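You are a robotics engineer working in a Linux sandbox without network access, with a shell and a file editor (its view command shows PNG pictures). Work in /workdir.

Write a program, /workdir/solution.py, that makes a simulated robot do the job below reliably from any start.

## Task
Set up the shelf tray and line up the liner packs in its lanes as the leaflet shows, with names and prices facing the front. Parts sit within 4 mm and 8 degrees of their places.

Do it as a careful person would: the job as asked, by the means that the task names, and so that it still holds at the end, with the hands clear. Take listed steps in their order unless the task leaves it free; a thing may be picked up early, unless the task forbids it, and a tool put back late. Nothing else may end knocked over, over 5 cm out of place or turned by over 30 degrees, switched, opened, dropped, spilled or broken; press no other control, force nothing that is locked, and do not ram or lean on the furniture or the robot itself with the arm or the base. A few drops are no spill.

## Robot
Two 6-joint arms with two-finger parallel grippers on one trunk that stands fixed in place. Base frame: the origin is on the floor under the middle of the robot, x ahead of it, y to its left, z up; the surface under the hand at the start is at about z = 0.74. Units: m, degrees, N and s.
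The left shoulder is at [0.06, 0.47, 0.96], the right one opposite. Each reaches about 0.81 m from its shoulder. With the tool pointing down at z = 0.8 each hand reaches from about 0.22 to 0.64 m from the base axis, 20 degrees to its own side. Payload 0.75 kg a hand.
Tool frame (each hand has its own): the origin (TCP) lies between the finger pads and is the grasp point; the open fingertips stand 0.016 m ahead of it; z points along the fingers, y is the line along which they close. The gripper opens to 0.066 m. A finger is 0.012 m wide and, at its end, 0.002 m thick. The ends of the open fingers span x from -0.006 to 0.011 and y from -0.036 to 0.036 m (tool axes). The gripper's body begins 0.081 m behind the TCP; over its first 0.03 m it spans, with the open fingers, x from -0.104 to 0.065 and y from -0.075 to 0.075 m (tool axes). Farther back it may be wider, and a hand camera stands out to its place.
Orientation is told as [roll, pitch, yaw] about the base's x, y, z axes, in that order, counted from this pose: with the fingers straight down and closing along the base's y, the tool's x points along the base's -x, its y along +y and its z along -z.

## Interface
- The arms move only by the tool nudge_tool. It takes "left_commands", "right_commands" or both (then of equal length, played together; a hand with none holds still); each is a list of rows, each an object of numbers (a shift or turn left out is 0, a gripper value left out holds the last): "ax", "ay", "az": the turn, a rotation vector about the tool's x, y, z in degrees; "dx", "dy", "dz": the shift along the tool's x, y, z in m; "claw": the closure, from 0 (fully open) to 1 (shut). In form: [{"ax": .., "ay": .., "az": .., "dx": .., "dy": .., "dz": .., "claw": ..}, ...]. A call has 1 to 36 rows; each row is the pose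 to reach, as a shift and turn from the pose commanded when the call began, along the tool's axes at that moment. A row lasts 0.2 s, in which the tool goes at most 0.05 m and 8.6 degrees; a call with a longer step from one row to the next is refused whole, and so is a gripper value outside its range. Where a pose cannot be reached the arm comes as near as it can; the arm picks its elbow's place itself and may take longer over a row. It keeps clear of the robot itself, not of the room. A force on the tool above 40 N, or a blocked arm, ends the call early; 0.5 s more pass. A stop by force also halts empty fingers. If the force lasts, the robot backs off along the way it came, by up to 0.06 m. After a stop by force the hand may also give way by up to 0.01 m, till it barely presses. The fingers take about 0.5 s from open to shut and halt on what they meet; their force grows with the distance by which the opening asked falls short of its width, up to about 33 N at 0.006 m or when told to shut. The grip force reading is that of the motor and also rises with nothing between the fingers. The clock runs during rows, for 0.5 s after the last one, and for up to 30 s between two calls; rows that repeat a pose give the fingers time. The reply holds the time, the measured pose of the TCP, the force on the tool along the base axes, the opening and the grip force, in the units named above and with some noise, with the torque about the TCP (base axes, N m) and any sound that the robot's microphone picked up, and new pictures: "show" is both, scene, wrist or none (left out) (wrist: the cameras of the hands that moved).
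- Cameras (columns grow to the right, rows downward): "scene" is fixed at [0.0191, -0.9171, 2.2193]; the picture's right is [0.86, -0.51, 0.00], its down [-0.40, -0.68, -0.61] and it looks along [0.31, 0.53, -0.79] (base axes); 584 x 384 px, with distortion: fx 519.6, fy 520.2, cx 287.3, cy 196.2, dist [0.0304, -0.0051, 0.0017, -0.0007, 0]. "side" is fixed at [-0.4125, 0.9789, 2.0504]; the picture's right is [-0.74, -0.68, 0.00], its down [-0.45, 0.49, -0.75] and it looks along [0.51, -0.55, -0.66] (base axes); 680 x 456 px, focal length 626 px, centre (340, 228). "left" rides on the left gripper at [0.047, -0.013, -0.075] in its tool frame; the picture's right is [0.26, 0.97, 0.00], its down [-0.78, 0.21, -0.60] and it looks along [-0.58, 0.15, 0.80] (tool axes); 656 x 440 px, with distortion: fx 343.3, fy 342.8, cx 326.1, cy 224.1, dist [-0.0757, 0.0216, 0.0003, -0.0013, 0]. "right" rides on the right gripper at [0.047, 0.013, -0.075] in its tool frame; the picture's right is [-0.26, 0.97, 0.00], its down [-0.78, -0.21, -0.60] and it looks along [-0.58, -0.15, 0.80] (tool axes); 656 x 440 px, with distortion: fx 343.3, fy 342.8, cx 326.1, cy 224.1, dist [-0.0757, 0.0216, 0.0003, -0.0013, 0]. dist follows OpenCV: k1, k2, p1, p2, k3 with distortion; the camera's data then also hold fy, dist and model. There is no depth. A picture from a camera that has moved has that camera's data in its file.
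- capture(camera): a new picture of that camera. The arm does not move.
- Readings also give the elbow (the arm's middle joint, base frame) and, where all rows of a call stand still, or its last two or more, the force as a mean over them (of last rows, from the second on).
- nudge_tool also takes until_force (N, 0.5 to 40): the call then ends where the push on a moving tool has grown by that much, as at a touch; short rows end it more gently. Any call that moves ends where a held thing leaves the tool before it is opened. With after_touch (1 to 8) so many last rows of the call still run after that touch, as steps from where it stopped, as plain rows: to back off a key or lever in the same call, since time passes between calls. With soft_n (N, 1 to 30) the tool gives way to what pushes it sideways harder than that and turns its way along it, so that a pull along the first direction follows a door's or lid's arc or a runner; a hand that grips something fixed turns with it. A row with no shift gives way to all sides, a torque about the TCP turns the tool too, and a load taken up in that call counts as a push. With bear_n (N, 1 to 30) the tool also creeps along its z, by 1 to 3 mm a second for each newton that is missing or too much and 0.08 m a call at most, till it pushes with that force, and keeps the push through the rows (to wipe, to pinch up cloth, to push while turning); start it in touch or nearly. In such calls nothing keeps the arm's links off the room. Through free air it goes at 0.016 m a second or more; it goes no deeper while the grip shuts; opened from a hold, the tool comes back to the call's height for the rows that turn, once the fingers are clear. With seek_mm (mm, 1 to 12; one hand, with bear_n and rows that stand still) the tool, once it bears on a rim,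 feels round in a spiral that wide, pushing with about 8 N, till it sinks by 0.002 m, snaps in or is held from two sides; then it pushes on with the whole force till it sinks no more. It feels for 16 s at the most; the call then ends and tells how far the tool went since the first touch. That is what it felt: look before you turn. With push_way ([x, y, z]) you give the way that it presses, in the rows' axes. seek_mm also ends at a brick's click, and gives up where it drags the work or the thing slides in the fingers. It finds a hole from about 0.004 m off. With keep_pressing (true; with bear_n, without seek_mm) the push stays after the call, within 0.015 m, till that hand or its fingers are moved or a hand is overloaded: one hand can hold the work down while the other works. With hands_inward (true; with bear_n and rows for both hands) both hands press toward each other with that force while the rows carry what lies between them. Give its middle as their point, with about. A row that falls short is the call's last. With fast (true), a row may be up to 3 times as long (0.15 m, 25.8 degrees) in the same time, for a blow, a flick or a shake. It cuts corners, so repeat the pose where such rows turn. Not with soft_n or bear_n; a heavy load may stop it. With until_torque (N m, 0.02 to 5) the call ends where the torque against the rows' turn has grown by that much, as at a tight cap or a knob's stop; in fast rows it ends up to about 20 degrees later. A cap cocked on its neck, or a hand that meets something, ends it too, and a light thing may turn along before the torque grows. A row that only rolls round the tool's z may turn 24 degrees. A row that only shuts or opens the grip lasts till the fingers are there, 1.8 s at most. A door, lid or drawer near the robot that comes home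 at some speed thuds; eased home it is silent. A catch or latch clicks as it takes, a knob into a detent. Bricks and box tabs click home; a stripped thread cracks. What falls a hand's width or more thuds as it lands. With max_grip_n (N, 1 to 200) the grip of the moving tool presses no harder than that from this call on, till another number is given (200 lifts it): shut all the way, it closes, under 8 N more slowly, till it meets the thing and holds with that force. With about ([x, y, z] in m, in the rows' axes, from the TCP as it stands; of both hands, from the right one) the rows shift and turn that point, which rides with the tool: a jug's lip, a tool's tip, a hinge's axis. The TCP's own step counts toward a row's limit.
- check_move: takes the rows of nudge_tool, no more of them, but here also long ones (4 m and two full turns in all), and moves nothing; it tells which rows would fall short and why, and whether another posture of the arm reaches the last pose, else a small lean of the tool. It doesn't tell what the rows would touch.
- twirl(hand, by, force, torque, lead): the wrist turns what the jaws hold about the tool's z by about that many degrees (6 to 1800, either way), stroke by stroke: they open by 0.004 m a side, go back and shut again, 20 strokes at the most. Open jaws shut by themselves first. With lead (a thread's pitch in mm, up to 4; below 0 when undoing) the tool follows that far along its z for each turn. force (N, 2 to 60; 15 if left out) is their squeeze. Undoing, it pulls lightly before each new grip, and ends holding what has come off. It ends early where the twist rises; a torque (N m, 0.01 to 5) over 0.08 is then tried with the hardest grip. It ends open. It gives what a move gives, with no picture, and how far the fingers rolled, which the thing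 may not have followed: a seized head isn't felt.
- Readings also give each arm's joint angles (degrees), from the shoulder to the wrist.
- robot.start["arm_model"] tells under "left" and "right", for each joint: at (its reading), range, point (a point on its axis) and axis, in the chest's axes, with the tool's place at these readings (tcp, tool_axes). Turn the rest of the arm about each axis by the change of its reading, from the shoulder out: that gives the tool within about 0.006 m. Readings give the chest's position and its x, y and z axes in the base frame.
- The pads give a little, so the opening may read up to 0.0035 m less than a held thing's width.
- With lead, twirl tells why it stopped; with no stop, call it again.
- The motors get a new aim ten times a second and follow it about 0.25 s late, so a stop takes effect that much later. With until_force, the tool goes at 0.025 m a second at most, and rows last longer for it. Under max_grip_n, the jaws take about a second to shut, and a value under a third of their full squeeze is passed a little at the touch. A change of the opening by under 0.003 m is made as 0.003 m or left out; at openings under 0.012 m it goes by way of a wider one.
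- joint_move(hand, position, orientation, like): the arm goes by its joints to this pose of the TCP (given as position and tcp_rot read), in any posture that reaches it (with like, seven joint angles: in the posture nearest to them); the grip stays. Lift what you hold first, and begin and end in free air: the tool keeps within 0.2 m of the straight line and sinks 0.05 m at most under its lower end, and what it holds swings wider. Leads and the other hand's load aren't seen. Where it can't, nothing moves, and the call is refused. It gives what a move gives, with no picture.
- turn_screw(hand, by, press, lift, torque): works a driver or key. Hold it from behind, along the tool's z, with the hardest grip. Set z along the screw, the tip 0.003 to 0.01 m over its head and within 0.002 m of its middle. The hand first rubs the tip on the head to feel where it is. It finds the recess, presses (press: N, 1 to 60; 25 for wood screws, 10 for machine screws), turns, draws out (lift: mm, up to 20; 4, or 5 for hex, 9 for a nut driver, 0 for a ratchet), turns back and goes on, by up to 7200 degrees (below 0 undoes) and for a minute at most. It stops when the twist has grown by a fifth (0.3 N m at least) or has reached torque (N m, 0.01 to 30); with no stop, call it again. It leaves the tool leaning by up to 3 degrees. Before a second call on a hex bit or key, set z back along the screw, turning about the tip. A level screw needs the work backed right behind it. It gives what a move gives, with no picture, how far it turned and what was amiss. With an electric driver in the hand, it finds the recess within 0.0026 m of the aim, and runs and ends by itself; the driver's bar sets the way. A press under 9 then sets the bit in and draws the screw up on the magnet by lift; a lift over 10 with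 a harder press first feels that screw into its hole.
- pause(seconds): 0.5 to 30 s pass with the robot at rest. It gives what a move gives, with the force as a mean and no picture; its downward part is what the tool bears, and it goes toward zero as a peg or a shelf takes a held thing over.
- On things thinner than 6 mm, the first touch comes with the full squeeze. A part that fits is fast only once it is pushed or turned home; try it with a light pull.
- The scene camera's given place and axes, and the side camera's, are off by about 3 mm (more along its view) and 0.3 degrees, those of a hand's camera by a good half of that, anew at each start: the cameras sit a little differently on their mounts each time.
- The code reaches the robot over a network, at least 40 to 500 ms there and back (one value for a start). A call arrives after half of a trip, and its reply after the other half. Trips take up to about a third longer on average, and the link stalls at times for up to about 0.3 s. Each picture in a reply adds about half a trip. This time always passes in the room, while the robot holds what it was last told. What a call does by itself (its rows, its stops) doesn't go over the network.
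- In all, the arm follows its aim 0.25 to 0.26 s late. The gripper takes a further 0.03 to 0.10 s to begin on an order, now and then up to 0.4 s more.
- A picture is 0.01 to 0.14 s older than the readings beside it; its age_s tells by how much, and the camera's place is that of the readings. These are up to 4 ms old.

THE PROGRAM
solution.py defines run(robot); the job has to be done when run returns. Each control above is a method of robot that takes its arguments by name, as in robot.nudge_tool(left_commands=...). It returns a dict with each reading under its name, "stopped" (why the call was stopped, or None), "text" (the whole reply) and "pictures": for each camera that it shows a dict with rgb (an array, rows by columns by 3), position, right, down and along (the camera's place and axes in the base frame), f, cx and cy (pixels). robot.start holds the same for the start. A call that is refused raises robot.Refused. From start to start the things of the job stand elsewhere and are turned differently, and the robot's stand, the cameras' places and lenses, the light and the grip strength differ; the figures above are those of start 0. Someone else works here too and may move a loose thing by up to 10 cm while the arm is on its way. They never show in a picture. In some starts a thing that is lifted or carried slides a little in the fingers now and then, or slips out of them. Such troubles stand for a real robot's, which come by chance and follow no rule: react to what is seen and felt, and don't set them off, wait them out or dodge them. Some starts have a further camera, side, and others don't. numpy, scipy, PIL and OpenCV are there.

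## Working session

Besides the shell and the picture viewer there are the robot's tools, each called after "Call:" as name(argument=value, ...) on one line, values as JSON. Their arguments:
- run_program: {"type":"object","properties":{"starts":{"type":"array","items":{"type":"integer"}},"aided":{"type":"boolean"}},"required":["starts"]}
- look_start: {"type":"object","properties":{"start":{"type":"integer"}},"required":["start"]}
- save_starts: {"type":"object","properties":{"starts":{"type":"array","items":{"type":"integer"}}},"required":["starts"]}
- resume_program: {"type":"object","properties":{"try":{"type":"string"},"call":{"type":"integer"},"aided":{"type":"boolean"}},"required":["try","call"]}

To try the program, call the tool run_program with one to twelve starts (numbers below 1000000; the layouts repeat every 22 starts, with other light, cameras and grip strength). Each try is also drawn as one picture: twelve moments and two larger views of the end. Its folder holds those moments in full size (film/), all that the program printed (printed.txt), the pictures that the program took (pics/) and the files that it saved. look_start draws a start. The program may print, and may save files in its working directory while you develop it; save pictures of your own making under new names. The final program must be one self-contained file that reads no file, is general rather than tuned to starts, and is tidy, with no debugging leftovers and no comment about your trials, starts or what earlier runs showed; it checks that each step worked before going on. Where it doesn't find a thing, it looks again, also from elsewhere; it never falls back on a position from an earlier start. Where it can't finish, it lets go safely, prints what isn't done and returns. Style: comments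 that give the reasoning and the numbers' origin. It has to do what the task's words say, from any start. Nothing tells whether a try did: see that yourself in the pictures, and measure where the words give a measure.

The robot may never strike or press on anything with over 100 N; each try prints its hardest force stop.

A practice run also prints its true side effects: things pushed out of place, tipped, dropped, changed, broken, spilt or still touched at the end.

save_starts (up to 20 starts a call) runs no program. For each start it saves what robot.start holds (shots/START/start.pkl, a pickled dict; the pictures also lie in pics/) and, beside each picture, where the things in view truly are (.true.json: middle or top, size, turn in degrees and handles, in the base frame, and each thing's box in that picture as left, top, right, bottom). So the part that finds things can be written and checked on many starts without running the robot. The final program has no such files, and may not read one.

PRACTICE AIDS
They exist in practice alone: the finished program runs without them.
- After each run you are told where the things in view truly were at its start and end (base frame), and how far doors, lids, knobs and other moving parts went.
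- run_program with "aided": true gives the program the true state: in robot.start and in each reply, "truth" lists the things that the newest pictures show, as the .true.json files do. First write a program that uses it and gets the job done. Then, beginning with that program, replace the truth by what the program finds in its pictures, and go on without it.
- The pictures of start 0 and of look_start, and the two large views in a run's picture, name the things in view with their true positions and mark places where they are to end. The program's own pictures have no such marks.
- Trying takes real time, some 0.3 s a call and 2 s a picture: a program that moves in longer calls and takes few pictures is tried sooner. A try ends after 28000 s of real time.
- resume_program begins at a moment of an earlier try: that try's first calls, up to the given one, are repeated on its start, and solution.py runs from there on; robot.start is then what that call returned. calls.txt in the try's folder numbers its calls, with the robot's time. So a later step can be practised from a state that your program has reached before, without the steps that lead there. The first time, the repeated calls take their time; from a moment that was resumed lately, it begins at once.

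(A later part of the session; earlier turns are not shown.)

Call:
run_program(starts=[138,143,144,145,146,147,148,149,150,151,152,153], aided=true)

```text
start 138: the program ran to its end; ended at 2108 s after 866 calls; force stops 0; side effects: none; picture: runs/056_start138/film.png
truly, at the start (base frame, m): lane divider middle [0.588, -0.11, 0.769], turned -90.0 degrees; lane divider middle [0.588, -0.16, 0.769], turned -90.0 degrees; lane divider middle [0.588, -0.21, 0.769], turned -90.0 degrees; tall back plate middle [0.588, -0.264, 0.783], turned 0.0 degrees; low front fence middle [0.588, -0.32, 0.767], turned 0.0 degrees; plain liner pack middle [0.658, 0.425, 0.778], turned -86.0 degrees; plain liner pack middle [0.658, 0.215, 0.778], turned -86.0 degrees; plain liner pack middle [0.553, 0.32, 0.778], turned -90.0 degrees; plain liner pack middle [0.448, 0.32, 0.778], turned -93.0 degrees; price ticket middle [0.418, -0.26, 0.766], turned -90.0 degrees; rose liner pack middle [0.658, 0.32, 0.778], turned -96.0 degrees; rose liner pack middle [0.553, 0.425, 0.778], turned -92.0 degrees; rose liner pack middle [0.572, 0.226, 0.778], turned -149.0 degrees; rose liner pack middle [0.448, 0.215, 0.778], turned -96.0 degrees; price ticket middle [0.418, -0.15, 0.766], turned -90.0 degrees; shelf tray middle [0.55, 0.05, 0.757], turned -90.0 degrees
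truly, at the end (base frame, m): lane divider middle [0.558, 0.049, 0.775], turned -90.0 degrees; lane divider middle [0.557, -0.04, 0.775], turned -90.0 degrees; lane divider middle [0.558, 0.137, 0.775], turned -90.0 degrees; tall back plate middle [0.687, 0.049, 0.789], turned 90.0 degrees; low front fence middle [0.43, 0.049, 0.773], turned 90.0 degrees; plain liner pack middle [0.528, 0.093, 0.784], turned -90.0 degrees; plain liner pack middle [0.469, 0.095, 0.784], turned -89.0 degrees; plain liner pack middle [0.587, 0.094, 0.784], turned -90.0 degrees; plain liner pack middle [0.644, 0.093, 0.784], turned -90.0 degrees; price ticket middle [0.414, 0.093, 0.772], turned -90.0 degrees; rose liner pack middle [0.47, 0.006, 0.784], turned -90.0 degrees; rose liner pack middle [0.588, 0.004, 0.784], turned -90.0 degrees; rose liner pack middle [0.53, 0.005, 0.784], turned -90.0 degrees; rose liner pack middle [0.646, 0.005, 0.784], turned -90.0 degrees; price ticket middle [0.414, 0.006, 0.772], turned -90.0 degrees; security tag middle [0.248, -0.64, 0.75], turned -110.0 degrees
All parts are in their places.
calls 866 time 2108.0 cpu 85

start 143: the program ran to its end; ended at 1882 s after 773 calls; force stops 0; side effects: none; picture: runs/056_start143/film.png
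truly, at the start (base frame, m): lane divider middle [0.588, -0.21, 0.769], turned -90.0 degrees; lane divider middle [0.588, -0.26, 0.769], turned -90.0 degrees; lane divider middle [0.588, -0.31, 0.769], turned -90.0 degrees; tall back plate middle [0.588, -0.363, 0.783], turned 0.0 degrees; low front fence middle [0.588, -0.42, 0.767], turned 0.0 degrees; plain liner pack middle [0.672, 0.338, 0.778], turned 36.0 degrees; plain liner pack middle [0.658, 0.115, 0.778], turned -86.0 degrees; plain liner pack middle [0.553, 0.22, 0.778], turned -90.0 degrees; plain liner pack middle [0.448, 0.22, 0.778], turned -93.0 degrees; price ticket middle [0.418, -0.36, 0.766], turned -90.0 degrees; rose liner pack middle [0.658, 0.22, 0.778], turned -96.0 degrees; rose liner pack middle [0.553, 0.325, 0.778], turned -92.0 degrees; rose liner pack middle [0.553, 0.115, 0.778], turned -91.0 degrees; rose liner pack middle [0.448, 0.115, 0.778], turned -96.0 degrees; price ticket middle [0.418, -0.25, 0.766], turned -90.0 degrees; shelf tray middle [0.551, -0.05, 0.757], turned -90.0 degrees
truly, at the end (base frame, m): lane divider middle [0.558, 0.038, 0.775], turned -90.0 degrees; lane divider middle [0.557, -0.138, 0.775], turned -90.0 degrees; lane divider middle [0.559, -0.05, 0.775], turned -90.0 degrees; tall back plate middle [0.687, -0.05, 0.789], turned 90.0 degrees; low front fence middle [0.429, -0.05, 0.773], turned -90.0 degrees; plain liner pack middle [0.529, -0.007, 0.784], turned -90.0 degrees; plain liner pack middle [0.468, -0.006, 0.784], turned -90.0 degrees; plain liner pack middle [0.647, -0.007, 0.784], turned -90.0 degrees; plain liner pack middle [0.586, -0.007, 0.784], turned -90.0 degrees; price ticket middle [0.414, -0.006, 0.772], turned -90.0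 degrees; rose liner pack middle [0.646, -0.094, 0.784], turned -90.0 degrees; rose liner pack middle [0.587, -0.093, 0.784], turned -90.0 degrees; rose liner pack middle [0.53, -0.095, 0.784], turned -92.0 degrees; rose liner pack middle [0.471, -0.096, 0.784], turned -90.0 degrees; price ticket middle [0.414, -0.094, 0.772], turned -90.0 degrees; security tag middle [0.248, -0.74, 0.75], turned -110.0 degrees
[262] FORGET plain pack[447,218,748,-93] 
All parts are in their places.
calls 773 time 1882.2 cpu 70

start 144: the program ran to its end; ended at 2395 s after 983 calls; force stops 0; side effects: none; picture: runs/056_start144/film.png
truly, at the start (base frame, m): lane divider middle [0.588, -0.11, 0.769], turned -90.0 degrees; lane divider middle [0.588, -0.16, 0.769], turned -90.0 degrees; lane divider middle [0.588, -0.21, 0.769], turned -90.0 degrees; tall back plate middle [0.588, -0.264, 0.783], turned 0.0 degrees; low front fence middle [0.588, -0.32, 0.767], turned 0.0 degrees; plain liner pack middle [0.658, 0.425, 0.778], turned -86.0 degrees; plain liner pack middle [0.658, 0.215, 0.778], turned -86.0 degrees; plain liner pack middle [0.553, 0.32, 0.778], turned -90.0 degrees; plain liner pack middle [0.448, 0.32, 0.778], turned -93.0 degrees; price ticket middle [0.418, -0.26, 0.766], turned -90.0 degrees; rose liner pack middle [0.658, 0.32, 0.778], turned -96.0 degrees; rose liner pack middle [0.563, 0.443, 0.778], turned -48.0 degrees; rose liner pack middle [0.553, 0.215, 0.778], turned -91.0 degrees; rose liner pack middle [0.448, 0.215, 0.778], turned -96.0 degrees; price ticket middle [0.418, -0.15, 0.766], turned -90.0 degrees; shelf tray middle [0.55, 0.05, 0.757], turned -90.0 degrees
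truly, at the end (base frame, m): lane divider middle [0.56, 0.051, 0.775], turned -90.0 degrees; lane divider middle [0.559, 0.138, 0.775], turned 91.0 degrees; lane divider middle [0.562, -0.038, 0.775], turned -89.0 degrees; tall back plate middle [0.69, 0.051, 0.789], turned 90.0 degrees; low front fence middle [0.432, 0.049, 0.773], turned 90.0 degrees; plain liner pack middle [0.533, 0.094, 0.784], turned -90.0 degrees; plain liner pack middle [0.589, 0.094, 0.784], turned -89.0 degrees; plain liner pack middle [0.472, 0.094, 0.784], turned -89.0 degrees; plain liner pack middle [0.648, 0.095, 0.784], turned -89.0 degrees; price ticket middle [0.416, 0.094, 0.772], turned -90.0 degrees; rose liner pack middle [0.472, 0.006, 0.784], turned -89.0 degrees; rose liner pack middle [0.531, 0.005, 0.784], turned -89.0 degrees; rose liner pack middle [0.648, 0.006, 0.784], turned -90.0 degrees; rose liner pack middle [0.59, 0.007, 0.784], turned -89.0 degrees; price ticket middle [0.417, 0.006, 0.772], turned -90.0 degrees; security tag middle [0.248, -0.64, 0.75], turned -110.0 degrees
[282] !! stopped: stopped in row 8 (left hand): the held thing left the tool; the commanded pose is now the measured one
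[282] FORGET plain pack[543,184,866,-90] held
[303] FORGET plain pack[512,91,790,45] 
[437] !! stopped: stopped in row 5 (left hand): the held thing left the tool; the commanded pose is now the measured one
[437] FORGET plain pack[668,436,822,-79] held
[496] FORGET plain pack[476,11,790,31] 
All parts are in their places.
calls 983 time 2395.3 cpu 176

start 145: the program ran to its end; ended at 2085 s after 821 calls; force stops 0; side effects: none; picture: runs/056_start145/film.png
truly, at the start (base frame, m): lane divider middle [0.588, -0.11, 0.769], turned -90.0 degrees; lane divider middle [0.588, -0.16, 0.769], turned -90.0 degrees; lane divider middle [0.588, -0.21, 0.769], turned -90.0 degrees; tall back plate middle [0.588, -0.264, 0.783], turned 0.0 degrees; low front fence middle [0.588, -0.32, 0.767], turned 0.0 degrees; plain liner pack middle [0.658, 0.425, 0.778], turned -86.0 degrees; plain liner pack middle [0.643, 0.215, 0.778], turned 58.0 degrees; plain liner pack middle [0.553, 0.32, 0.778], turned -90.0 degrees; plain liner pack middle [0.448, 0.32, 0.778], turned -93.0 degrees; price ticket middle [0.418, -0.26, 0.766], turned -90.0 degrees; rose liner pack middle [0.658, 0.32, 0.778], turned -96.0 degrees; rose liner pack middle [0.549, 0.443, 0.778], turned 172.0 degrees; rose liner pack middle [0.553, 0.215, 0.778], turned -91.0 degrees; rose liner pack middle [0.448, 0.215, 0.778], turned -96.0 degrees; price ticket middle [0.418, -0.15, 0.766], turned -90.0 degrees; shelf tray middle [0.55, 0.05, 0.757], turned -90.0 degrees
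truly, at the end (base frame, m): lane divider middle [0.56, 0.051, 0.775], turned -90.0 degrees; lane divider middle [0.56, 0.14, 0.775], turned -90.0 degrees; lane divider middle [0.559, -0.037, 0.775], turned -90.0 degrees; tall back plate middle [0.689, 0.05, 0.789], turned 90.0 degrees; low front fence middle [0.432, 0.051, 0.773], turned 90.0 degrees; plain liner pack middle [0.532, 0.095, 0.784], turned -90.0 degrees; plain liner pack middle [0.472, 0.094, 0.784], turned -90.0 degrees; plain liner pack middle [0.588, 0.093, 0.784], turned -90.0 degrees; plain liner pack middle [0.648, 0.092, 0.784], turned -90.0 degrees; price ticket middle [0.416, 0.095, 0.772], turned -90.0 degrees; rose liner pack middle [0.472, 0.008, 0.784], turned -90.0 degrees; rose liner pack middle [0.53, 0.006, 0.784], turned -90.0 degrees; rose liner pack middle [0.648, 0.005, 0.784], turned -90.0 degrees; rose liner pack middle [0.59, 0.005, 0.784], turned -90.0 degrees; price ticket middle [0.415, 0.007, 0.772], turned -90.0 degrees; security tag middle [0.248, -0.64, 0.75], turned -110.0 degrees
[321] FORGET plain pack[556,317,748,-90] 
All parts are in their places.
calls 821 time 2085.3 cpu 84

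start 146: the program ran to its end; ended at 2024 s after 730 calls; force stops 0; side effects: none; picture: runs/056_start146/film.png
truly, at the start (base frame, m): lane divider middle [0.588, -0.11, 0.769], turned -90.0 degrees; lane divider middle [0.588, -0.16, 0.769], turned -90.0 degrees; lane divider middle [0.588, -0.21, 0.769], turned -90.0 degrees; tall back plate middle [0.588, -0.264, 0.783], turned 0.0 degrees; low front fence middle [0.588, -0.32, 0.767], turned 0.0 degrees; plain liner pack middle [0.658, 0.425, 0.778], turned -86.0 degrees; plain liner pack middle [0.658, 0.215, 0.778], turned -86.0 degrees; plain liner pack middle [0.553, 0.32, 0.778], turned -90.0 degrees; plain liner pack middle [0.448, 0.32, 0.778], turned -93.0 degrees; price ticket middle [0.418, -0.26, 0.766], turned -90.0 degrees; rose liner pack middle [0.639, 0.338, 0.778], turned -174.0 degrees; rose liner pack middle [0.553, 0.425, 0.778], turned -92.0 degrees; rose liner pack middle [0.543, 0.198, 0.778], turned 169.0 degrees; rose liner pack middle [0.448, 0.215, 0.778], turned -96.0 degrees; price ticket middle [0.418, -0.15, 0.766], turned -90.0 degrees
truly, at the end (base frame, m): lane divider middle [0.558, 0.051, 0.775], turned -90.0 degrees; lane divider middle [0.557, -0.037, 0.775], turned -90.0 degrees; lane divider middle [0.558, 0.139, 0.775], turned -90.0 degrees; tall back plate middle [0.687, 0.051, 0.789], turned 90.0 degrees; low front fence middle [0.43, 0.05, 0.773], turned 90.0 degrees; plain liner pack middle [0.528, 0.095, 0.784], turned -89.0 degrees; plain liner pack middle [0.469, 0.095, 0.784], turned -90.0 degrees; plain liner pack middle [0.586, 0.093, 0.784], turned -90.0 degrees; plain liner pack middle [0.645, 0.094, 0.784],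 turned -89.0 degrees; price ticket middle [0.414, 0.096, 0.772], turned -90.0 degrees; rose liner pack middle [0.471, 0.005, 0.784], turned -89.0 degrees; rose liner pack middle [0.646, 0.007, 0.784], turned -90.0 degrees; rose liner pack middle [0.528, 0.007, 0.784], turned -90.0 degrees; rose liner pack middle [0.587, 0.006, 0.784], turned -90.0 degrees; price ticket middle [0.414, 0.007, 0.772], turned -90.0 degrees; security tag middle [0.248, -0.64, 0.75], turned -110.0 degrees
All parts are in their places.
calls 730 time 2023.5 cpu 70

start 147: the program ran to its end; ended at 1935 s after 804 calls; force stops 0; side effects: none; picture: runs/056_start147/film.png
truly, at the start (base frame, m): lane divider middle [0.588, -0.11, 0.769], turned -90.0 degrees; lane divider middle [0.588, -0.16, 0.769], turned -90.0 degrees; lane divider middle [0.588, -0.21, 0.769], turned -90.0 degrees; tall back plate middle [0.588, -0.264, 0.783], turned 0.0 degrees; low front fence middle [0.588, -0.32, 0.767], turned 0.0 degrees; plain liner pack middle [0.658, 0.425, 0.778], turned -86.0 degrees; plain liner pack middle [0.658, 0.215, 0.778], turned -86.0 degrees; plain liner pack middle [0.553, 0.32, 0.778], turned -90.0 degrees; plain liner pack middle [0.448, 0.32, 0.778], turned -93.0 degrees; price ticket middle [0.418, -0.26, 0.766], turned -90.0 degrees; rose liner pack middle [0.658, 0.32, 0.778], turned -96.0 degrees; rose liner pack middle [0.553, 0.425, 0.778], turned -92.0 degrees; rose liner pack middle [0.572, 0.224, 0.778], turned 176.0 degrees; rose liner pack middle [0.448, 0.215, 0.778], turned -96.0 degrees; price ticket middle [0.418, -0.15, 0.766], turned -90.0 degrees
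truly, at the end (base frame, m): lane divider middle [0.557, 0.048, 0.775], turned -90.0 degrees; lane divider middle [0.558, -0.041, 0.775], turned -90.0 degrees; lane divider middle [0.558, 0.137, 0.775], turned -90.0 degrees; tall back plate middle [0.687, 0.048, 0.789], turned 90.0 degrees; low front fence middle [0.43, 0.048, 0.773], turned 90.0 degrees; plain liner pack middle [0.53, 0.092, 0.784], turned -89.0 degrees; plain liner pack middle [0.469, 0.093, 0.784], turned -89.0 degrees; plain liner pack middle [0.587, 0.092, 0.784], turned -89.0 degrees; plain liner pack middle [0.645, 0.091, 0.784], turned -89.0 degrees; price ticket middle [0.414, 0.093, 0.772], turned -90.0 degrees; rose liner pack middle [0.472, 0.005, 0.784], turned -90.0 degrees; rose liner pack middle [0.528, 0.003, 0.784], turned -90.0 degrees; rose liner pack middle [0.586, 0.003, 0.784], turned -90.0 degrees; rose liner pack middle [0.646, 0.006, 0.784], turned -90.0 degrees; price ticket middle [0.414, 0.004, 0.772], turned -90.0 degrees; security tag middle [0.248, -0.64, 0.75], turned -110.0 degrees
[277] FORGET plain pack[557,323,748,-90] 
All parts are in their places.
calls 804 time 1934.6 cpu 77

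start 148: the program ran to its end; ended at 2173 s after 841 calls; force stops 0; side effects: none; picture: runs/056_start148/film.png
truly, at the start (base frame, m): lane divider middle [0.588, -0.11, 0.769], turned -90.0 degrees; lane divider middle [0.588, -0.16, 0.769], turned -90.0 degrees; lane divider middle [0.588, -0.21, 0.769], turned -90.0 degrees; tall back plate middle [0.588, -0.264, 0.783], turned 0.0 degrees; low front fence middle [0.588, -0.32, 0.767], turned 0.0 degrees; plain liner pack middle [0.658, 0.425, 0.778], turned -86.0 degrees; plain liner pack middle [0.658, 0.215, 0.778], turned -86.0 degrees; plain liner pack middle [0.535, 0.329, 0.778], turned 11.0 degrees; plain liner pack middle [0.448, 0.32, 0.778], turned -93.0 degrees; price ticket middle [0.418, -0.26, 0.766], turned -90.0 degrees; rose liner pack middle [0.658, 0.32, 0.778], turned -96.0 degrees; rose liner pack middle [0.553, 0.425, 0.778], turned -92.0 degrees; rose liner pack middle [0.551, 0.241, 0.778], turned -7.0 degrees; rose liner pack middle [0.447, 0.226, 0.778], turned -104.0 degrees; price ticket middle [0.418, -0.15, 0.766], turned -90.0 degrees; security tag middle [0.248, -0.64, 0.75], turned -110.0 degrees
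truly, at the end (base frame, m): lane divider middle [0.558, 0.05, 0.775], turned -90.0 degrees; lane divider middle [0.558, -0.038, 0.775], turned -90.0 degrees; lane divider middle [0.56, 0.139, 0.775], turned -90.0 degrees; tall back plate middle [0.688, 0.048, 0.789], turned 90.0 degrees; low front fence middle [0.431, 0.05, 0.773], turned 90.0 degrees; plain liner pack middle [0.53, 0.093, 0.784], turned -90.0 degrees; plain liner pack middle [0.472, 0.095, 0.784], turned -90.0 degrees; plain liner pack middle [0.588, 0.095, 0.784], turned -90.0 degrees; plain liner pack middle [0.647, 0.093, 0.784], turned -90.0 degrees; price ticket middle [0.415, 0.094, 0.772], turned -90.0 degrees; rose liner pack middle [0.47, 0.005, 0.784], turned -90.0 degrees; rose liner pack middle [0.588, 0.003, 0.784], turned -90.0 degrees; rose liner pack middle [0.53, 0.005, 0.784], turned -90.0 degrees; rose liner pack middle [0.646, 0.003, 0.784], turned -90.0 degrees; price ticket middle [0.415, 0.007, 0.772], turned -90.0 degrees; security tag middle [0.248, -0.64, 0.75], turned -110.0 degrees
[587] FORGET rose pack[661,322,748,-96] 
All parts are in their places.
calls 841 time 2172.6 cpu 87

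start 149: the program ran to its end; ended at 1993 s after 850 calls; force stops 0; side effects: none; picture: runs/056_start149/film.png
truly, at the start (base frame, m): lane divider middle [0.588, -0.11, 0.769], turned -90.0 degrees; lane divider middle [0.588, -0.16, 0.769], turned -90.0 degrees; lane divider middle [0.588, -0.21, 0.769], turned -90.0 degrees; tall back plate middle [0.588, -0.264, 0.783], turned 0.0 degrees; low front fence middle [0.588, -0.32, 0.767], turned 0.0 degrees; plain liner pack middle [0.641, 0.413, 0.778], turned 152.0 degrees; plain liner pack middle [0.658, 0.215, 0.778], turned -86.0 degrees; plain liner pack middle [0.553, 0.32, 0.778], turned -90.0 degrees; plain liner pack middle [0.448, 0.32, 0.778], turned -93.0 degrees; price ticket middle [0.418, -0.26, 0.766], turned -90.0 degrees; rose liner pack middle [0.658, 0.32, 0.778], turned -96.0 degrees; rose liner pack middle [0.553, 0.425, 0.778], turned -92.0 degrees; rose liner pack middle [0.567, 0.221, 0.778], turned -20.0 degrees; rose liner pack middle [0.448, 0.215, 0.778], turned -96.0 degrees; price ticket middle [0.418, -0.15, 0.766], turned -90.0 degrees; shelf tray middle [0.55, 0.05, 0.757], turned -90.0 degrees
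truly, at the end (base frame, m): lane divider middle [0.557, 0.05, 0.775], turned -90.0 degrees; lane divider middle [0.556, -0.039, 0.775], turned -90.0 degrees; lane divider middle [0.558, 0.137, 0.775], turned -90.0 degrees; tall back plate middle [0.687, 0.049, 0.789], turned 90.0 degrees; low front fence middle [0.429, 0.049, 0.773], turned 90.0 degrees; plain liner pack middle [0.527, 0.093, 0.784], turned -90.0 degrees; plain liner pack middle [0.469, 0.094, 0.784], turned -90.0 degrees; plain liner pack middle [0.586, 0.092, 0.784], turned -90.0 degrees; plain liner pack middle [0.647, 0.094, 0.784], turned -90.0 degrees; price ticket middle [0.413, 0.094, 0.772], turned -90.0 degrees; rose liner pack middle [0.468, 0.006, 0.784], turned -90.0 degrees; rose liner pack middle [0.646, 0.005, 0.784], turned -90.0 degrees; rose liner pack middle [0.528, 0.006, 0.784], turned -90.0 degrees; rose liner pack middle [0.586, 0.005, 0.784], turned -90.0 degrees; price ticket middle [0.413, 0.005, 0.772], turned -90.0 degrees; security tag middle [0.248, -0.64, 0.75], turned -110.0 degrees
All parts are in their places.
calls 850 time 1992.8 cpu 84

start 150: the program ran to its end; ended at 2124 s after 834 calls; force stops 0; side effects: none; picture: runs/056_start150/film.png
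truly, at the start (base frame, m): lane divider middle [0.588, -0.16, 0.769], turned -90.0 degrees; lane divider middle [0.588, -0.21, 0.769], turned -90.0 degrees; lane divider middle [0.588, -0.26, 0.769], turned -90.0 degrees; tall back plate middle [0.588, -0.313, 0.783], turned 0.0 degrees; low front fence middle [0.588, -0.37, 0.767], turned 0.0 degrees; plain liner pack middle [0.652, 0.363, 0.778], turned -37.0 degrees; plain liner pack middle [0.658, 0.165, 0.778], turned -86.0 degrees; plain liner pack middle [0.553, 0.27, 0.778], turned -90.0 degrees; plain liner pack middle [0.448, 0.27, 0.778], turned -93.0 degrees; price ticket middle [0.418, -0.31, 0.766], turned -90.0 degrees; rose liner pack middle [0.674, 0.259, 0.778], turned 168.0 degrees; rose liner pack middle [0.553, 0.375, 0.778], turned -92.0 degrees; rose liner pack middle [0.553, 0.165, 0.778], turned -91.0 degrees; rose liner pack middle [0.448, 0.165, 0.778], turned -96.0 degrees; price ticket middle [0.418, -0.2, 0.766], turned -90.0 degrees; shelf tray middle [0.55, 0.0, 0.757], turned -90.0 degrees
truly, at the end (base frame, m): lane divider middle [0.558, 0.09, 0.775], turned -90.0 degrees; lane divider middle [0.558, 0.002, 0.775], turned -90.0 degrees; lane divider middle [0.557, -0.086, 0.775], turned -90.0 degrees; tall back plate middle [0.687, 0.003, 0.789], turned 90.0 degrees; low front fence middle [0.43, 0.001, 0.773], turned 90.0 degrees; plain liner pack middle [0.528, 0.045, 0.784], turned -89.0 degrees; plain liner pack middle [0.471, 0.046, 0.784], turned -89.0 degrees; plain liner pack middle [0.586, 0.045, 0.784], turned -89.0 degrees; plain liner pack middle [0.647, 0.045, 0.784], turned -89.0 degrees; price ticket middle [0.414, 0.046, 0.772], turned -90.0 degrees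; rose liner pack middle [0.47, -0.043, 0.784], turned -89.0 degrees; rose liner pack middle [0.529, -0.044, 0.784], turned -89.0 degrees; rose liner pack middle [0.587, -0.044, 0.784], turned -90.0 degrees; rose liner pack middle [0.646, -0.042, 0.784], turned -90.0 degrees; price ticket middle [0.414, -0.042, 0.772], turned -90.0 degrees; security tag middle [0.248, -0.69, 0.75], turned -110.0 degrees
All parts are in their places.
calls 834 time 2124.1 cpu 70

start 151: the program ran to its end; ended at 1928 s after 825 calls; force stops 0; side effects: none; picture: runs/056_start151/film.png
truly, at the start (base frame, m): lane divider middle [0.588, -0.16, 0.769], turned -90.0 degrees; lane divider middle [0.588, -0.21, 0.769], turned -90.0 degrees; lane divider middle [0.588, -0.26, 0.769], turned -90.0 degrees; tall back plate middle [0.588, -0.314, 0.783], turned 0.0 degrees; low front fence middle [0.588, -0.37, 0.767], turned 0.0 degrees; plain liner pack middle [0.658, 0.375, 0.778], turned -86.0 degrees; plain liner pack middle [0.658, 0.165, 0.778], turned -86.0 degrees; plain liner pack middle [0.539, 0.26, 0.778], turned -140.0 degrees; plain liner pack middle [0.448, 0.27, 0.778], turned -93.0 degrees; price ticket middle [0.418, -0.31, 0.766], turned -90.0 degrees; rose liner pack middle [0.658, 0.27, 0.778], turned -96.0 degrees; rose liner pack middle [0.548, 0.392, 0.778], turned -64.0 degrees; rose liner pack middle [0.553, 0.165, 0.778], turned -91.0 degrees; rose liner pack middle [0.448, 0.165, 0.778], turned -96.0 degrees; price ticket middle [0.418, -0.2, 0.766], turned -90.0 degrees; shelf tray middle [0.55, 0.0, 0.757], turned -90.0 degrees
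truly, at the end (base frame, m): lane divider middle [0.555, 0.091, 0.775], turned -90.0 degrees; lane divider middle [0.556, 0.003, 0.775], turned -90.0 degrees; lane divider middle [0.555, -0.085, 0.775], turned -90.0 degrees; tall back plate middle [0.685, 0.003, 0.789], turned 90.0 degrees; low front fence middle [0.428, 0.002, 0.773], turned 90.0 degrees; plain liner pack middle [0.527, 0.045, 0.784], turned -90.0 degrees; plain liner pack middle [0.469, 0.047, 0.784], turned -90.0 degrees; plain liner pack middle [0.587, 0.045, 0.784], turned -90.0 degrees; plain liner pack middle [0.646, 0.046, 0.784], turned -90.0 degrees; price ticket middle [0.412, 0.046, 0.772], turned -90.0 degrees; rose liner pack middle [0.469, -0.042, 0.784], turned -90.0 degrees; rose liner pack middle [0.587, -0.043, 0.784], turned -90.0 degrees; rose liner pack middle [0.526, -0.042, 0.784], turned -89.0 degrees; rose liner pack middle [0.644, -0.041, 0.784], turned -89.0 degrees; price ticket middle [0.412, -0.04, 0.772], turned -90.0 degrees; security tag middle [0.248, -0.69, 0.75], turned -110.0 degrees
All parts are in their places.
calls 825 time 1927.8 cpu 76

start 152: the program ran to its end; ended at 1900 s after 836 calls; force stops 0; side effects: none; picture: runs/056_start152/film.png
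truly, at the start (base frame, m): lane divider middle [0.588, -0.11, 0.769], turned -90.0 degrees; lane divider middle [0.588, -0.16, 0.769], turned -90.0 degrees; lane divider middle [0.588, -0.21, 0.769], turned -90.0 degrees; tall back plate middle [0.588, -0.264, 0.783], turned 0.0 degrees; low front fence middle [0.588, -0.32, 0.767], turned 0.0 degrees; plain liner pack middle [0.658, 0.425, 0.778], turned -86.0 degrees; plain liner pack middle [0.658, 0.215, 0.778], turned -86.0 degrees; plain liner pack middle [0.553, 0.32, 0.778], turned -90.0 degrees; plain liner pack middle [0.448, 0.32, 0.778], turned -93.0 degrees; price ticket middle [0.418, -0.26, 0.766], turned -90.0 degrees; rose liner pack middle [0.658, 0.32, 0.778], turned -96.0 degrees; rose liner pack middle [0.553, 0.425, 0.778], turned -92.0 degrees; rose liner pack middle [0.553, 0.215, 0.778], turned -91.0 degrees; rose liner pack middle [0.448, 0.215, 0.778], turned -96.0 degrees; price ticket middle [0.418, -0.15, 0.766], turned -90.0 degrees; shelf tray middle [0.55, 0.05, 0.757], turned -90.0 degrees
truly, at the end (base frame, m): lane divider middle [0.556, 0.136, 0.775], turned 90.0 degrees; lane divider middle [0.557, 0.049, 0.775], turned -90.0 degrees; lane divider middle [0.558, -0.04, 0.775], turned -90.0 degrees; tall back plate middle [0.686, 0.048, 0.789], turned 90.0 degrees; low front fence middle [0.429, 0.047, 0.773], turned 90.0 degrees; plain liner pack middle [0.526, 0.092, 0.784], turned -90.0 degrees; plain liner pack middle [0.468, 0.091, 0.784], turned -90.0 degrees; plain liner pack middle [0.644, 0.091, 0.784], turned -89.0 degrees; plain liner pack middle [0.586, 0.09, 0.784], turned -90.0 degrees; price ticket middle [0.413, 0.091, 0.772], turned -90.0 degrees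; rose liner pack middle [0.47, 0.004, 0.784], turned -90.0 degrees; rose liner pack middle [0.588, 0.003, 0.784], turned -90.0 degrees; rose liner pack middle [0.645, 0.005, 0.784], turned -90.0 degrees; rose liner pack middle [0.528, 0.005, 0.784], turned -90.0 degrees; price ticket middle [0.414, 0.004, 0.772], turned -90.0 degrees; security tag middle [0.248, -0.64, 0.75], turned -110.0 degrees
[511] FORGET rose pack[560,425,748,-92] 
All parts are in their places.
calls 836 time 1900.2 cpu 80

start 153: the program ran to its end; ended at 2017 s after 825 calls; force stops 0; side effects: none; picture: runs/056_start153/film.png
truly, at the start (base frame, m): lane divider middle [0.588, -0.11, 0.769], turned -90.0 degrees; lane divider middle [0.588, -0.16, 0.769], turned -90.0 degrees; lane divider middle [0.588, -0.21, 0.769], turned -90.0 degrees; tall back plate middle [0.588, -0.264, 0.783], turned 0.0 degrees; low front fence middle [0.588, -0.32, 0.767], turned 0.0 degrees; plain liner pack middle [0.658, 0.425, 0.778], turned -86.0 degrees; plain liner pack middle [0.658, 0.215, 0.778], turned -86.0 degrees; plain liner pack middle [0.553, 0.32, 0.778], turned -90.0 degrees; plain liner pack middle [0.448, 0.32, 0.778], turned -93.0 degrees; price ticket middle [0.418, -0.26, 0.766], turned -90.0 degrees; rose liner pack middle [0.658, 0.32, 0.778], turned -96.0 degrees; rose liner pack middle [0.553, 0.425, 0.778], turned -92.0 degrees; rose liner pack middle [0.553, 0.215, 0.778], turned -91.0 degrees; rose liner pack middle [0.448, 0.215, 0.778], turned -96.0 degrees; price ticket middle [0.418, -0.15, 0.766], turned -90.0 degrees; security tag middle [0.248, -0.64, 0.75], turned -110.0 degrees
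truly, at the end (base frame, m): lane divider middle [0.557, 0.05, 0.775], turned -90.0 degrees; lane divider middle [0.556, 0.138, 0.775], turned 90.0 degrees; lane divider middle [0.556, -0.038, 0.775], turned -90.0 degrees; tall back plate middle [0.687, 0.05, 0.789], turned 90.0 degrees; low front fence middle [0.429, 0.05, 0.773], turned 90.0 degrees; plain liner pack middle [0.529, 0.094, 0.784], turned -90.0 degrees; plain liner pack middle [0.468, 0.095, 0.784], turned -90.0 degrees; plain liner pack middle [0.645, 0.093, 0.784], turned -89.0 degrees; plain liner pack middle [0.586, 0.093, 0.784], turned -90.0 degrees; price ticket middle [0.413, 0.094, 0.772], turned -90.0 degrees; rose liner pack middle [0.469, 0.005, 0.784], turned -90.0 degrees; rose liner pack middle [0.528, 0.005, 0.784], turned -90.0 degrees; rose liner pack middle [0.644, 0.004, 0.784], turned -90.0 degrees; rose liner pack middle [0.587, 0.004, 0.784], turned -90.0 degrees; price ticket middle [0.413, 0.007, 0.772], turned -90.0 degrees; security tag middle [0.248, -0.64, 0.75], turned -110.0 degrees
[579] !! stopped: stopped in row 7 (left hand): the held thing left the tool; the commanded pose is now the measured one
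[579] FORGET rose pack[658,317,834,-97] held
All parts are in their places.
calls 825 time 2017.2 cpu 81
```

```bash
cd /workdir && ls src && cat mk.sh && wc -l src/*.py && diff -r src old/src_056 && echo same
```

```text
a_geo.py
b_shape.py
c_models.py
d_fit.py
e_find.py
f_arm.py
g_job.py
#!/bin/bash
# mk.sh 'python text defining run'
cd /workdir; cat src/[a-z]_*.py dev/harness.py > solution.py; echo "$1" >> solution.py; python3 -c "import ast;ast.parse(open('solution.py').read())"
    76 src/a_geo.py
   125 src/b_shape.py
   172 src/c_models.py
   284 src/d_fit.py
   199 src/e_find.py
   284 src/f_arm.py
   957 src/g_job.py
  2097 total
same
```

```bash
cd /workdir && cat src/a_geo.py src/b_shape.py src/c_models.py
```

```text
"""Sets up the shelf tray and stocks its lanes as the leaflet shows.

The joint readings are off by more than the 4 mm asked for, so the hands' cameras do the measuring: models of
the tray and the parts are fitted to their pictures, first to calibrate the arms and then to judge each part
against the tray in the same picture. The tray is drawn nearer for the back plate, the dividers and the packs,
and is pushed back to where it stood before the fence and the tickets go in.
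"""

import itertools

import cv2
import numpy as np
from scipy.optimize import least_squares
from scipy.spatial import ConvexHull
from scipy.spatial.transform import Rotation

# ---------------------------------------------------------------- poses (4 x 4 matrices, m)

MM = 0.001
DEG = np.pi / 180
X, Y, Z = np.eye(3)
DOWN = np.diag([-1.0, 1.0, -1.0])       # the tool's axes at roll, pitch and yaw 0


def turn(axis, degrees):
    return cv2.Rodrigues(np.asarray(axis, float) * degrees * DEG)[0]


def rotvec(R):
    return Rotation.from_matrix(R).as_rotvec()


def pose(R=np.eye(3), t=(0, 0, 0)):
    T = np.eye(4)
    T[:3, :3], T[:3, 3] = R, t
    return T


def shift(x=0.0, y=0.0, z=0.0):
    return pose(t=(x, y, z))


def flat(x, y, z, yaw=0.0):
    return pose(turn(Z, yaw), (x, y, z))


def inv(T):
    return pose(T[:3, :3].T, -T[:3, :3].T @ T[:3, 3])


def apply(T, points):
    return np.asarray(points) @ T[:3, :3].T + T[:3, 3]


def step(x):
    """The pose for a shift x[:3] and a turn x[3:] (m, rad)."""
    return pose(turn(x[3:], 1 / DEG), x[:3])


def difference(A, B):
    """Shift and turn from A to B, in A's axes."""
    D = inv(A) @ B
    return np.r_[D[:3, 3], rotvec(D[:3, :3])]


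def yaw_of(T):
    return np.arctan2(T[1, 0], T[0, 0]) / DEG


def unit(v):
    return v / np.linalg.norm(v, axis=-1, keepdims=True)


def spread(shift_mm, turn_deg):
    """The covariance of a pose from its standard deviations, each one number or one per axis."""
    return np.diag(np.r_[np.ones(3) * shift_mm * MM, np.ones(3) * turn_deg * DEG] ** 2 + 1e-14)


# ---------------------------------------------------------------- shapes

# Colours as the hands' cameras show them. Only ratios are used, so light and colour cast drop out.
COLOURS = {
    "white": (185, 195, 205), "shade": (115, 122, 132), "rail": (68, 75, 85), "mat": (105, 115, 130),
    "rim": (105, 85, 55), "table": (150, 132, 100), "leaflet": (160, 160, 150), "robot": (28, 28, 30),
    "teal": (32, 70, 78), "yellow": (90, 78, 30), "rose": (120, 58, 82), "black": (33, 37, 45),
    "plain": (142, 146, 152), "film": (150, 150, 150),
}
COLOUR_NAMES = list(COLOURS)
LOG_COLOURS = np.log(np.array(list(COLOURS.values()), float) + 10)


def contrast(own, behind):
    """The change of log colour across an outline; zero where it doesn't show reliably."""
    change = LOG_COLOURS[COLOUR_NAMES.index(behind)] - LOG_COLOURS[COLOUR_NAMES.index(own)]
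    if own in ("rim", "shade", "film"):                         # side faces and packs: their look varies
        return 0 * change
    if behind == "film" and own not in ("teal", "yellow", "black") or {own, behind} == {"white", "plain"}:
        return 0 * change
    if own in ("rail", "mat"):                                  # lit bevels are as grey as the mat
        return change * (behind in {"rail": ["white"], "mat": ["rim", "table"]}[own])
    if {own, behind} & {"teal", "yellow", "rose"}:              # glossy: light or dark by the angle, but of one hue
        change = change - change.mean()
    return change * (np.linalg.norm(change) > 0.3)


CONTRAST = np.array([[contrast(own, behind) for behind in COLOURS] for own in COLOURS])


def box(x, y, z):
    """Corners of a box from its ranges in mm."""
    return np.array(list(itertools.product(x, y, z)), float) * MM


class Shape:
    """Convex solids, each given by its corners and a colour name."""

    def __init__(self, solids, spacing=8 * MM):
        planes, edges = [], []
        for k, (points, _) in enumerate(solids):
            hull = ConvexHull(points)
            planes.append(np.unique(np.round(hull.equations, 7) + 0.0, axis=0))
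            for i, neighbours in enumerate(hull.neighbors):
                for corner, j in enumerate(neighbours):
                    n1, n2 = hull.equations[[i, j], :3]
                    if j > i and n1 @ n2 < 1 - 1e-8:
                        a, b = points[np.delete(hull.simplices[i], corner)]
                        edges.append((a, b, n1, n2, k))
        most = max(map(len, planes))
        self.planes = np.array([np.resize(p, (most, 4)) for p in planes], np.float32)
        self.low = np.array([p.min(0) for p, _ in solids], np.float32)
        self.high = np.array([p.max(0) for p, _ in solids], np.float32)
        self.colour = np.array([COLOUR_NAMES.index(c) for _, c in solids])
        self.a, self.b, self.n1, self.n2, self.solid = map(np.array, zip(*edges))
        self.corners = np.concatenate([p for p, _ in solids])
        self.samples = np.concatenate([np.linspace(a, b, int(np.linalg.norm(b - a) / spacing) + 2)
                                       for a, b in zip(self.a, self.b)])
        self.middle = (self.low.min(0) + self.high.max(0)) / 2
        self.half = self.high.max(0) - self.middle

    def cast(self, origin, rays):
        """Distance along each ray to the first solid hit, and that solid's colour."""
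        origin, rays = origin.astype(np.float32), rays.astype(np.float32) + 1e-12
        distance, colour = np.full(len(rays), np.inf), np.full(len(rays), -1)
        near, far = 0, np.inf
        for i in range(3):
            t0 = (self.low[:, i] - origin[i]) / rays[:, i, None]
            t1 = (self.high[:, i] - origin[i]) / rays[:, i, None]
            near, far = np.maximum(near, np.minimum(t0, t1)), np.minimum(far, np.maximum(t0, t1))
        r, k = np.nonzero(near <= far)
        slope = (self.planes[k, :, :3] @ rays[r, :, None])[..., 0] + 1e-12
        t = -(self.planes[..., :3] @ origin + self.planes[..., 3])[k] / slope
        enter = np.where(slope < 0, t, -np.inf).max(1, initial=-np.inf)
        hit = np.nonzero((enter < np.where(slope > 0, t, np.inf).min(1, initial=np.inf)) & (enter > 0))[0]
        hit = hit[np.argsort(-enter[hit])]
        distance[r[hit]], colour[r[hit]] = enter[hit], self.colour[k[hit]]
        return distance, colour

    def clearance(self, points, enough):
        """A lower bound on the points' distance from the shape (negative inside), up to enough."""
        points = points[(np.abs(points - self.middle) < self.half + enough).all(1)]
        heights = points @ self.planes[..., :3].transpose(0, 2, 1) + self.planes[:, None, :, 3]
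        return heights.max(2).min(initial=enough)


class Frame:
    """A pose T in its parent frame, with a shape if it is a thing."""

    def __init__(self, T, parent=None, shape=None):
        self.T, self.parent, self.shape = T, parent, shape

    def world(self):
        return self.T if self.parent is None else self.parent.world() @ self.T

    def within(self, other):
        return self is other or (self.parent is not None and self.parent.within(other))

    def put(self, T, parent=None):
        """Sets the pose in the base frame, and the frame that it rides with from here on."""
        self.T, self.parent = T if parent is None else inv(parent.world()) @ T, parent


def cast(things, origin, rays):
    """Distance along each ray to the first thing hit, and the colour there."""
    distance, colour = np.full(len(rays), np.inf), np.full(len(rays), -1)
    for thing in things:
        T = thing.world()
        d, c = thing.shape.cast(apply(inv(T), origin), rays @ T[:3, :3])
        nearer = d < distance
        distance[nearer], colour[nearer] = d[nearer], c[nearer]
    return distance, colour


def clearance(movers, things, enough=0.02):
    """The least distance between two groups of things, up to enough."""
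    for thing in things:
        to_thing = inv(thing.world())
        for mover in movers:
            T, a, b = to_thing @ mover.world(), mover.shape, thing.shape
            if (np.abs(apply(T, a.middle) - b.middle) < b.half + np.abs(T[:3, :3]) @ a.half + enough).all():
                enough = min(b.clearance(apply(T, a.samples), enough), a.clearance(apply(inv(T), b.corners), enough))
    return enough


# ---------------------------------------------------------------- the kit (mm, measured in close-up pictures)

MAT_TOP = 0.748                 # m; the mat is 8 mm thick and lies on the table
FLOOR, RAIL_TOP = 5.5, 17.6     # above the tray's underside
BACK_X, FENCE_X, TICKET_X = 137.9, -122.0, -136.8       # the cross slots, from the tray's middle
LANE = 88.4                     # from divider to divider
PACK_X = (96.5, 37.4, -21.7, -80.8)                     # measured in the leaflet's view from above
KINDS = {                       # length, thickness, height, colour
    "back plate": (192, 3, 70, "black"), "divider": (245, 3, 42, "teal"), "fence": (192, 3, 38, "yellow"),
    "plain ticket": (56, 3, 36, "plain"), "rose ticket": (56, 3, 36, "rose"),
    "plain pack": (73, 51, 59, "film"), "rose pack": (73, 51, 59, "film"),
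}


def part_shape(kind, standing):
    """A part's solids; on the mat, the blocks of its stand and their shade hide a plate's lowest 10 mm."""
    length, thickness, height, colour = KINDS[kind]
    x, y = np.array([-0.5, 0.5]) * length, np.array([-0.5, 0.5]) * thickness
    solids = [(box(x, y, (0, height)), colour)]
    if colour in ("teal", "yellow"):        # the lower edge is bevelled
        solids = [(np.r_[box(x, y / 5, (0,)), box(x, y, (5, height))], colour)]
    if colour == "black":       # its glossy top edge shows light or dark, so the outline is put halfway across it
        solids = [(np.r_[box(x, y, (0, height - 5)), box(x, (0,), (height,))], colour)]
    if colour == "plain":       # only its top edge and its printed face are lighter than the mat
        solids = [(box(x, y, (0, height)), "shade"), (box(x * 1.001, y * 1.01, (height, height + 0.1)), "white"),
                  (box(x * 1.001, (y[0] - 0.1, y[0]), (0, height - 0.1)), colour)]
    if standing and colour != "film":
        solids.append((box(x * 1.005, y * 1.2, (0, 10)), "film"))
    return Shape(solids)


SHAPES = {(kind, standing): part_shape(kind, standing) for kind in KINDS for standing in (False, True)}


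# The ways in which a pack can rest: upright, on its back, on its front, upside down and on either end.
RESTS = [turn(X, 0), turn(X, -90), turn(X, 90), turn(X, 180), turn(Y, 90), turn(Y, -90)]


class Part(Frame):
    """A plate, ticket or pack. Origin: the middle of its underside; x runs along it; any print faces -y."""

    def __init__(self, kind, T, standing=True):
        super().__init__(T, None, SHAPES[kind, standing])
        self.kind, self.is_pack = kind, kind.endswith("pack")
        self.length, self.thickness, self.height = self.size = np.array(KINDS[kind][:3]) * MM

    def ends(self):
        """The ends of its underside, in its parent's frame."""
        return apply(self.T, box((-0.5, 0.5), (0,), (0,)) * self.length / MM)

    def middle(self):
        return apply(self.world(), self.height / 2 * Z)

    def rest(self):
        """Which of the RESTS it is nearest to."""
        return int(np.argmax([R[2] @ self.world()[2, :3] for R in RESTS]))

    def resting(self, T, rest):
        """Its pose when it rests in one of these ways with its middle over the level pose T."""
        return T @ pose(RESTS[rest], np.abs(RESTS[rest][2]) @ self.size / 2 * Z) @ shift(z=-self.height / 2)

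    def yaw(self):
        return yaw_of(self.world()[:3, :3] @ RESTS[self.rest()].T)

    def level(self, z):
        """Sets it squarely on ground at that height, so that the errors of one fit after another don't add up."""
        self.put(self.resting(flat(*self.middle()[:2], z, self.yaw()), self.rest()), self.parent)

    def span(self, G):
        """Its size between the fingers of a tool at G; if these lean, one tip and the other's pad meet it."""
        square = np.abs(G[:3, 1])
        return self.size[square.argmax()] + self.is_pack * 12 * MM * np.sqrt(max(1 - square.max() ** 2, 0))


def tray_shape():
    def rail(x, y, bevel, bevel_height):
        inner = [(a + bevel, b - bevel) for a, b in (sorted(x), sorted(y))]
        return np.r_[box(x, y, (FLOOR, RAIL_TOP - bevel_height)), box(*inner, (RAIL_TOP,))], "rail"

    def slot_floor(x, y):
        return box(x, y, (FLOOR, FLOOR + 0.5)), "rail"

    solids = [(box((-145.7, 145.3), (-102, 102), (FLOOR - 0.1, FLOOR)), "white"),
              (box((-145.68, 145.28), (-101.98, 101.98), (0, FLOOR - 0.2)), "shade")]
    for x, y, half in ((BACK_X, 0, 97.5), (FENCE_X, 0, 97.5), (TICKET_X, LANE / 2, 29.3), (TICKET_X, -LANE / 2, 29.3)):
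        solids.append(slot_floor((x - 4, x + (10 if y else 4)), (y - half, y + half)))
        for s in (-1, 1):
            solids.append(rail((x + 2 * s, x + 5.85 * s), (y - half, y + half), 1.6, 2.5))
            solids.append(rail((x - 5.9, x + 5.9), (y + half * s, y + (half + 3.85) * s), 1.6, 2.5))
    for y, x in itertools.product((-LANE, 0, LANE), ((-116, -84.7), (100.5, 132))):
        solids.append(slot_floor(x, (y - 2, y + 2)))
        solids += [rail(x, (y + 1.8 * s, y + 4.75 * s), 1.3, 3.2) for s in (-1, 1)]
    return Shape(solids)


def mat_shape():
    """The mat, the table round it and the leaflet that leans behind it; origin in the middle of its top."""
    return Shape([(box((-169.7, 169.7), (-430, 430), (-0.1, 0)), "mat"),
                  (box((-169.68, 169.68), (-429.98, 429.98), (-8, -0.2)), "rim"),
                  (box((169.7, 182), (-430, 430), (-8, -7)), "shade"),
                  (box((-340, 300), (-900, 600), (-40, -8)), "table"),
                  (np.r_[box((178, 183), (-205, 205), (-8,)), box((258, 263), (-205, 205), (265,))], "leaflet")], 1.0)


PRINTS = {                      # the film, the light wave, the dark wave and lettering
    "plain pack": ((205, 220, 235), (125, 170, 215), (25, 75, 150)),
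    "rose pack": ((230, 100, 150), (232, 175, 205), (125, 25, 65)),
}


def pack_face(kind, rest, x, y):
    """The colours of the face that is up in one of the RESTS, at places (mm) from its middle."""
    film, light, dark = np.array(PRINTS[kind], float)
    rgb, label, ink = np.ones(x.shape + (3,)) * film, COLOURS["white"], (0, 0, 0)
    if rest < 2:        # top and front have the same print: the name, a line of text and two waves
        y = y * (1, 51 / 59)[rest]
        rgb[y < -13.3 - 1.8 * np.cos((x + 7.2) * 2 * np.pi / 23.7)] = light
        rgb[y < -18.4 + 1.8 * np.cos((x + 2.5) * 2 * np.pi / 23.7)] = dark
        patches = [(18.4, 8.8, 2.5, dark, 0.47), (25.1, -0.8, 1.9, dark, 0.4)]
    elif rest == 2:     # the back: a label with a bar code, small print and a heading
        patches = [(21.5, 13.5, 12.5, label, 1), (17, 12.3, 7.8, ink, 0.5),
                   (29, -8.5, 6.5, dark, 0.15), (27.5, -22.5, 2.3, dark, 0.45)]
    elif rest == 3:     # the underside: a label with two lines
        patches = [(26, 0, 13, label, 1), (22, 4.5, 1.8, ink, 0.3), (13.7, -6.3, 1.8, ink, 0.2)]
    else:               # an end: the seam
        patches = [(6, 0, 26, light, 0.6)]
    for half_width, middle, half_height, colour, cover in patches:
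        inside = (np.abs(x) < half_width) & (np.abs(y - middle) < half_height)
        rgb[inside] += cover * (colour - rgb[inside])
    return rgb


def pack_print(kind, blur, pitch):
    """Points on a pack's domed top and their colours."""
    x, y = np.meshgrid(np.arange(-36, 36.1, 0.5), np.arange(-28, 28.1, 0.5))
    rgb, n = cv2.GaussianBlur(pack_face(kind, 0, x, y), (0, 0), 2 * blur), round(2 * pitch)
    x, y, rgb = (a[12:97:n, 12:133:n] for a in (x, y, rgb))     # 6 mm clear of the rounded edges
    off_centre = 1.0 if kind == "plain pack" else 1.7
    return np.dstack([x + off_centre, y, 63 - 3.0 * (x / 36) ** 2 - 3.7 * (y / 25) ** 2]) * MM, rgb


def tint(kind, rgb):
    """How strongly pixels have the hue of a pack's print, whatever the light: blue over red, or red over green."""
    more, less = (2, 0) if kind == "plain pack" else (0, 1)
    return np.log((rgb[..., more] + 10) / (rgb[..., less] + 10))


# ---------------------------------------------------------------- the hand (mm, tool axes)

def finger_shapes(side):
    """The wedge of a finger and its knuckle, from the pad's place (side: +1 or -1 along y)."""
    wedge = np.r_[box((-1.55, 8.4), (0, 1.8), (16,)),
                  np.array([(-20.75, 5.2, -38), (15.4, 5.2, -38), (19.1, 25.4, -38), (-10, 25.4, -38)]) * MM]
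    knuckle = [box((6, 25), (4, 28), (-64, -45)), np.r_[wedge[4:], box((-28, 16), (7, 32), (-81,))]]
    return [Shape([(p * (1, side, 1), "robot") for p in solids], spacing)
            for solids, spacing in (([wedge], 2 * MM), (knuckle, 8 * MM))]


FINGERS = {side: finger_shapes(side) for side in (-1, 1)}
TIP = np.array([3.4, 0, 16]) * MM       # between the ends of the fingers
OPEN = 0.066
# The body as the robot's description bounds it, the camera beside it, and the wrist behind both.
BODY = Shape([(box((-104, 65), (-75, 75), (-125, -81)), "robot"), (box((48, 68), (-35, 35), (-81, -76)), "robot"),
              (box((-50, 60), (-45, 45), (-230, -125)), "robot")], 12 * MM)
LINK = Shape([(box((-20, 320), (-45, 45), (-45, 45)), "robot")], 20 * MM)       # upper arm or forearm


def camera_mount(side):
    """The described place of a hand's camera (side: +1 left, -1 right)."""
    return pose(turn(Z, 165.15 * side) @ turn(Y, 36.62) @ turn(Z, -90), np.array([47.2, -12.45 * side, -75.45]) * MM)
```

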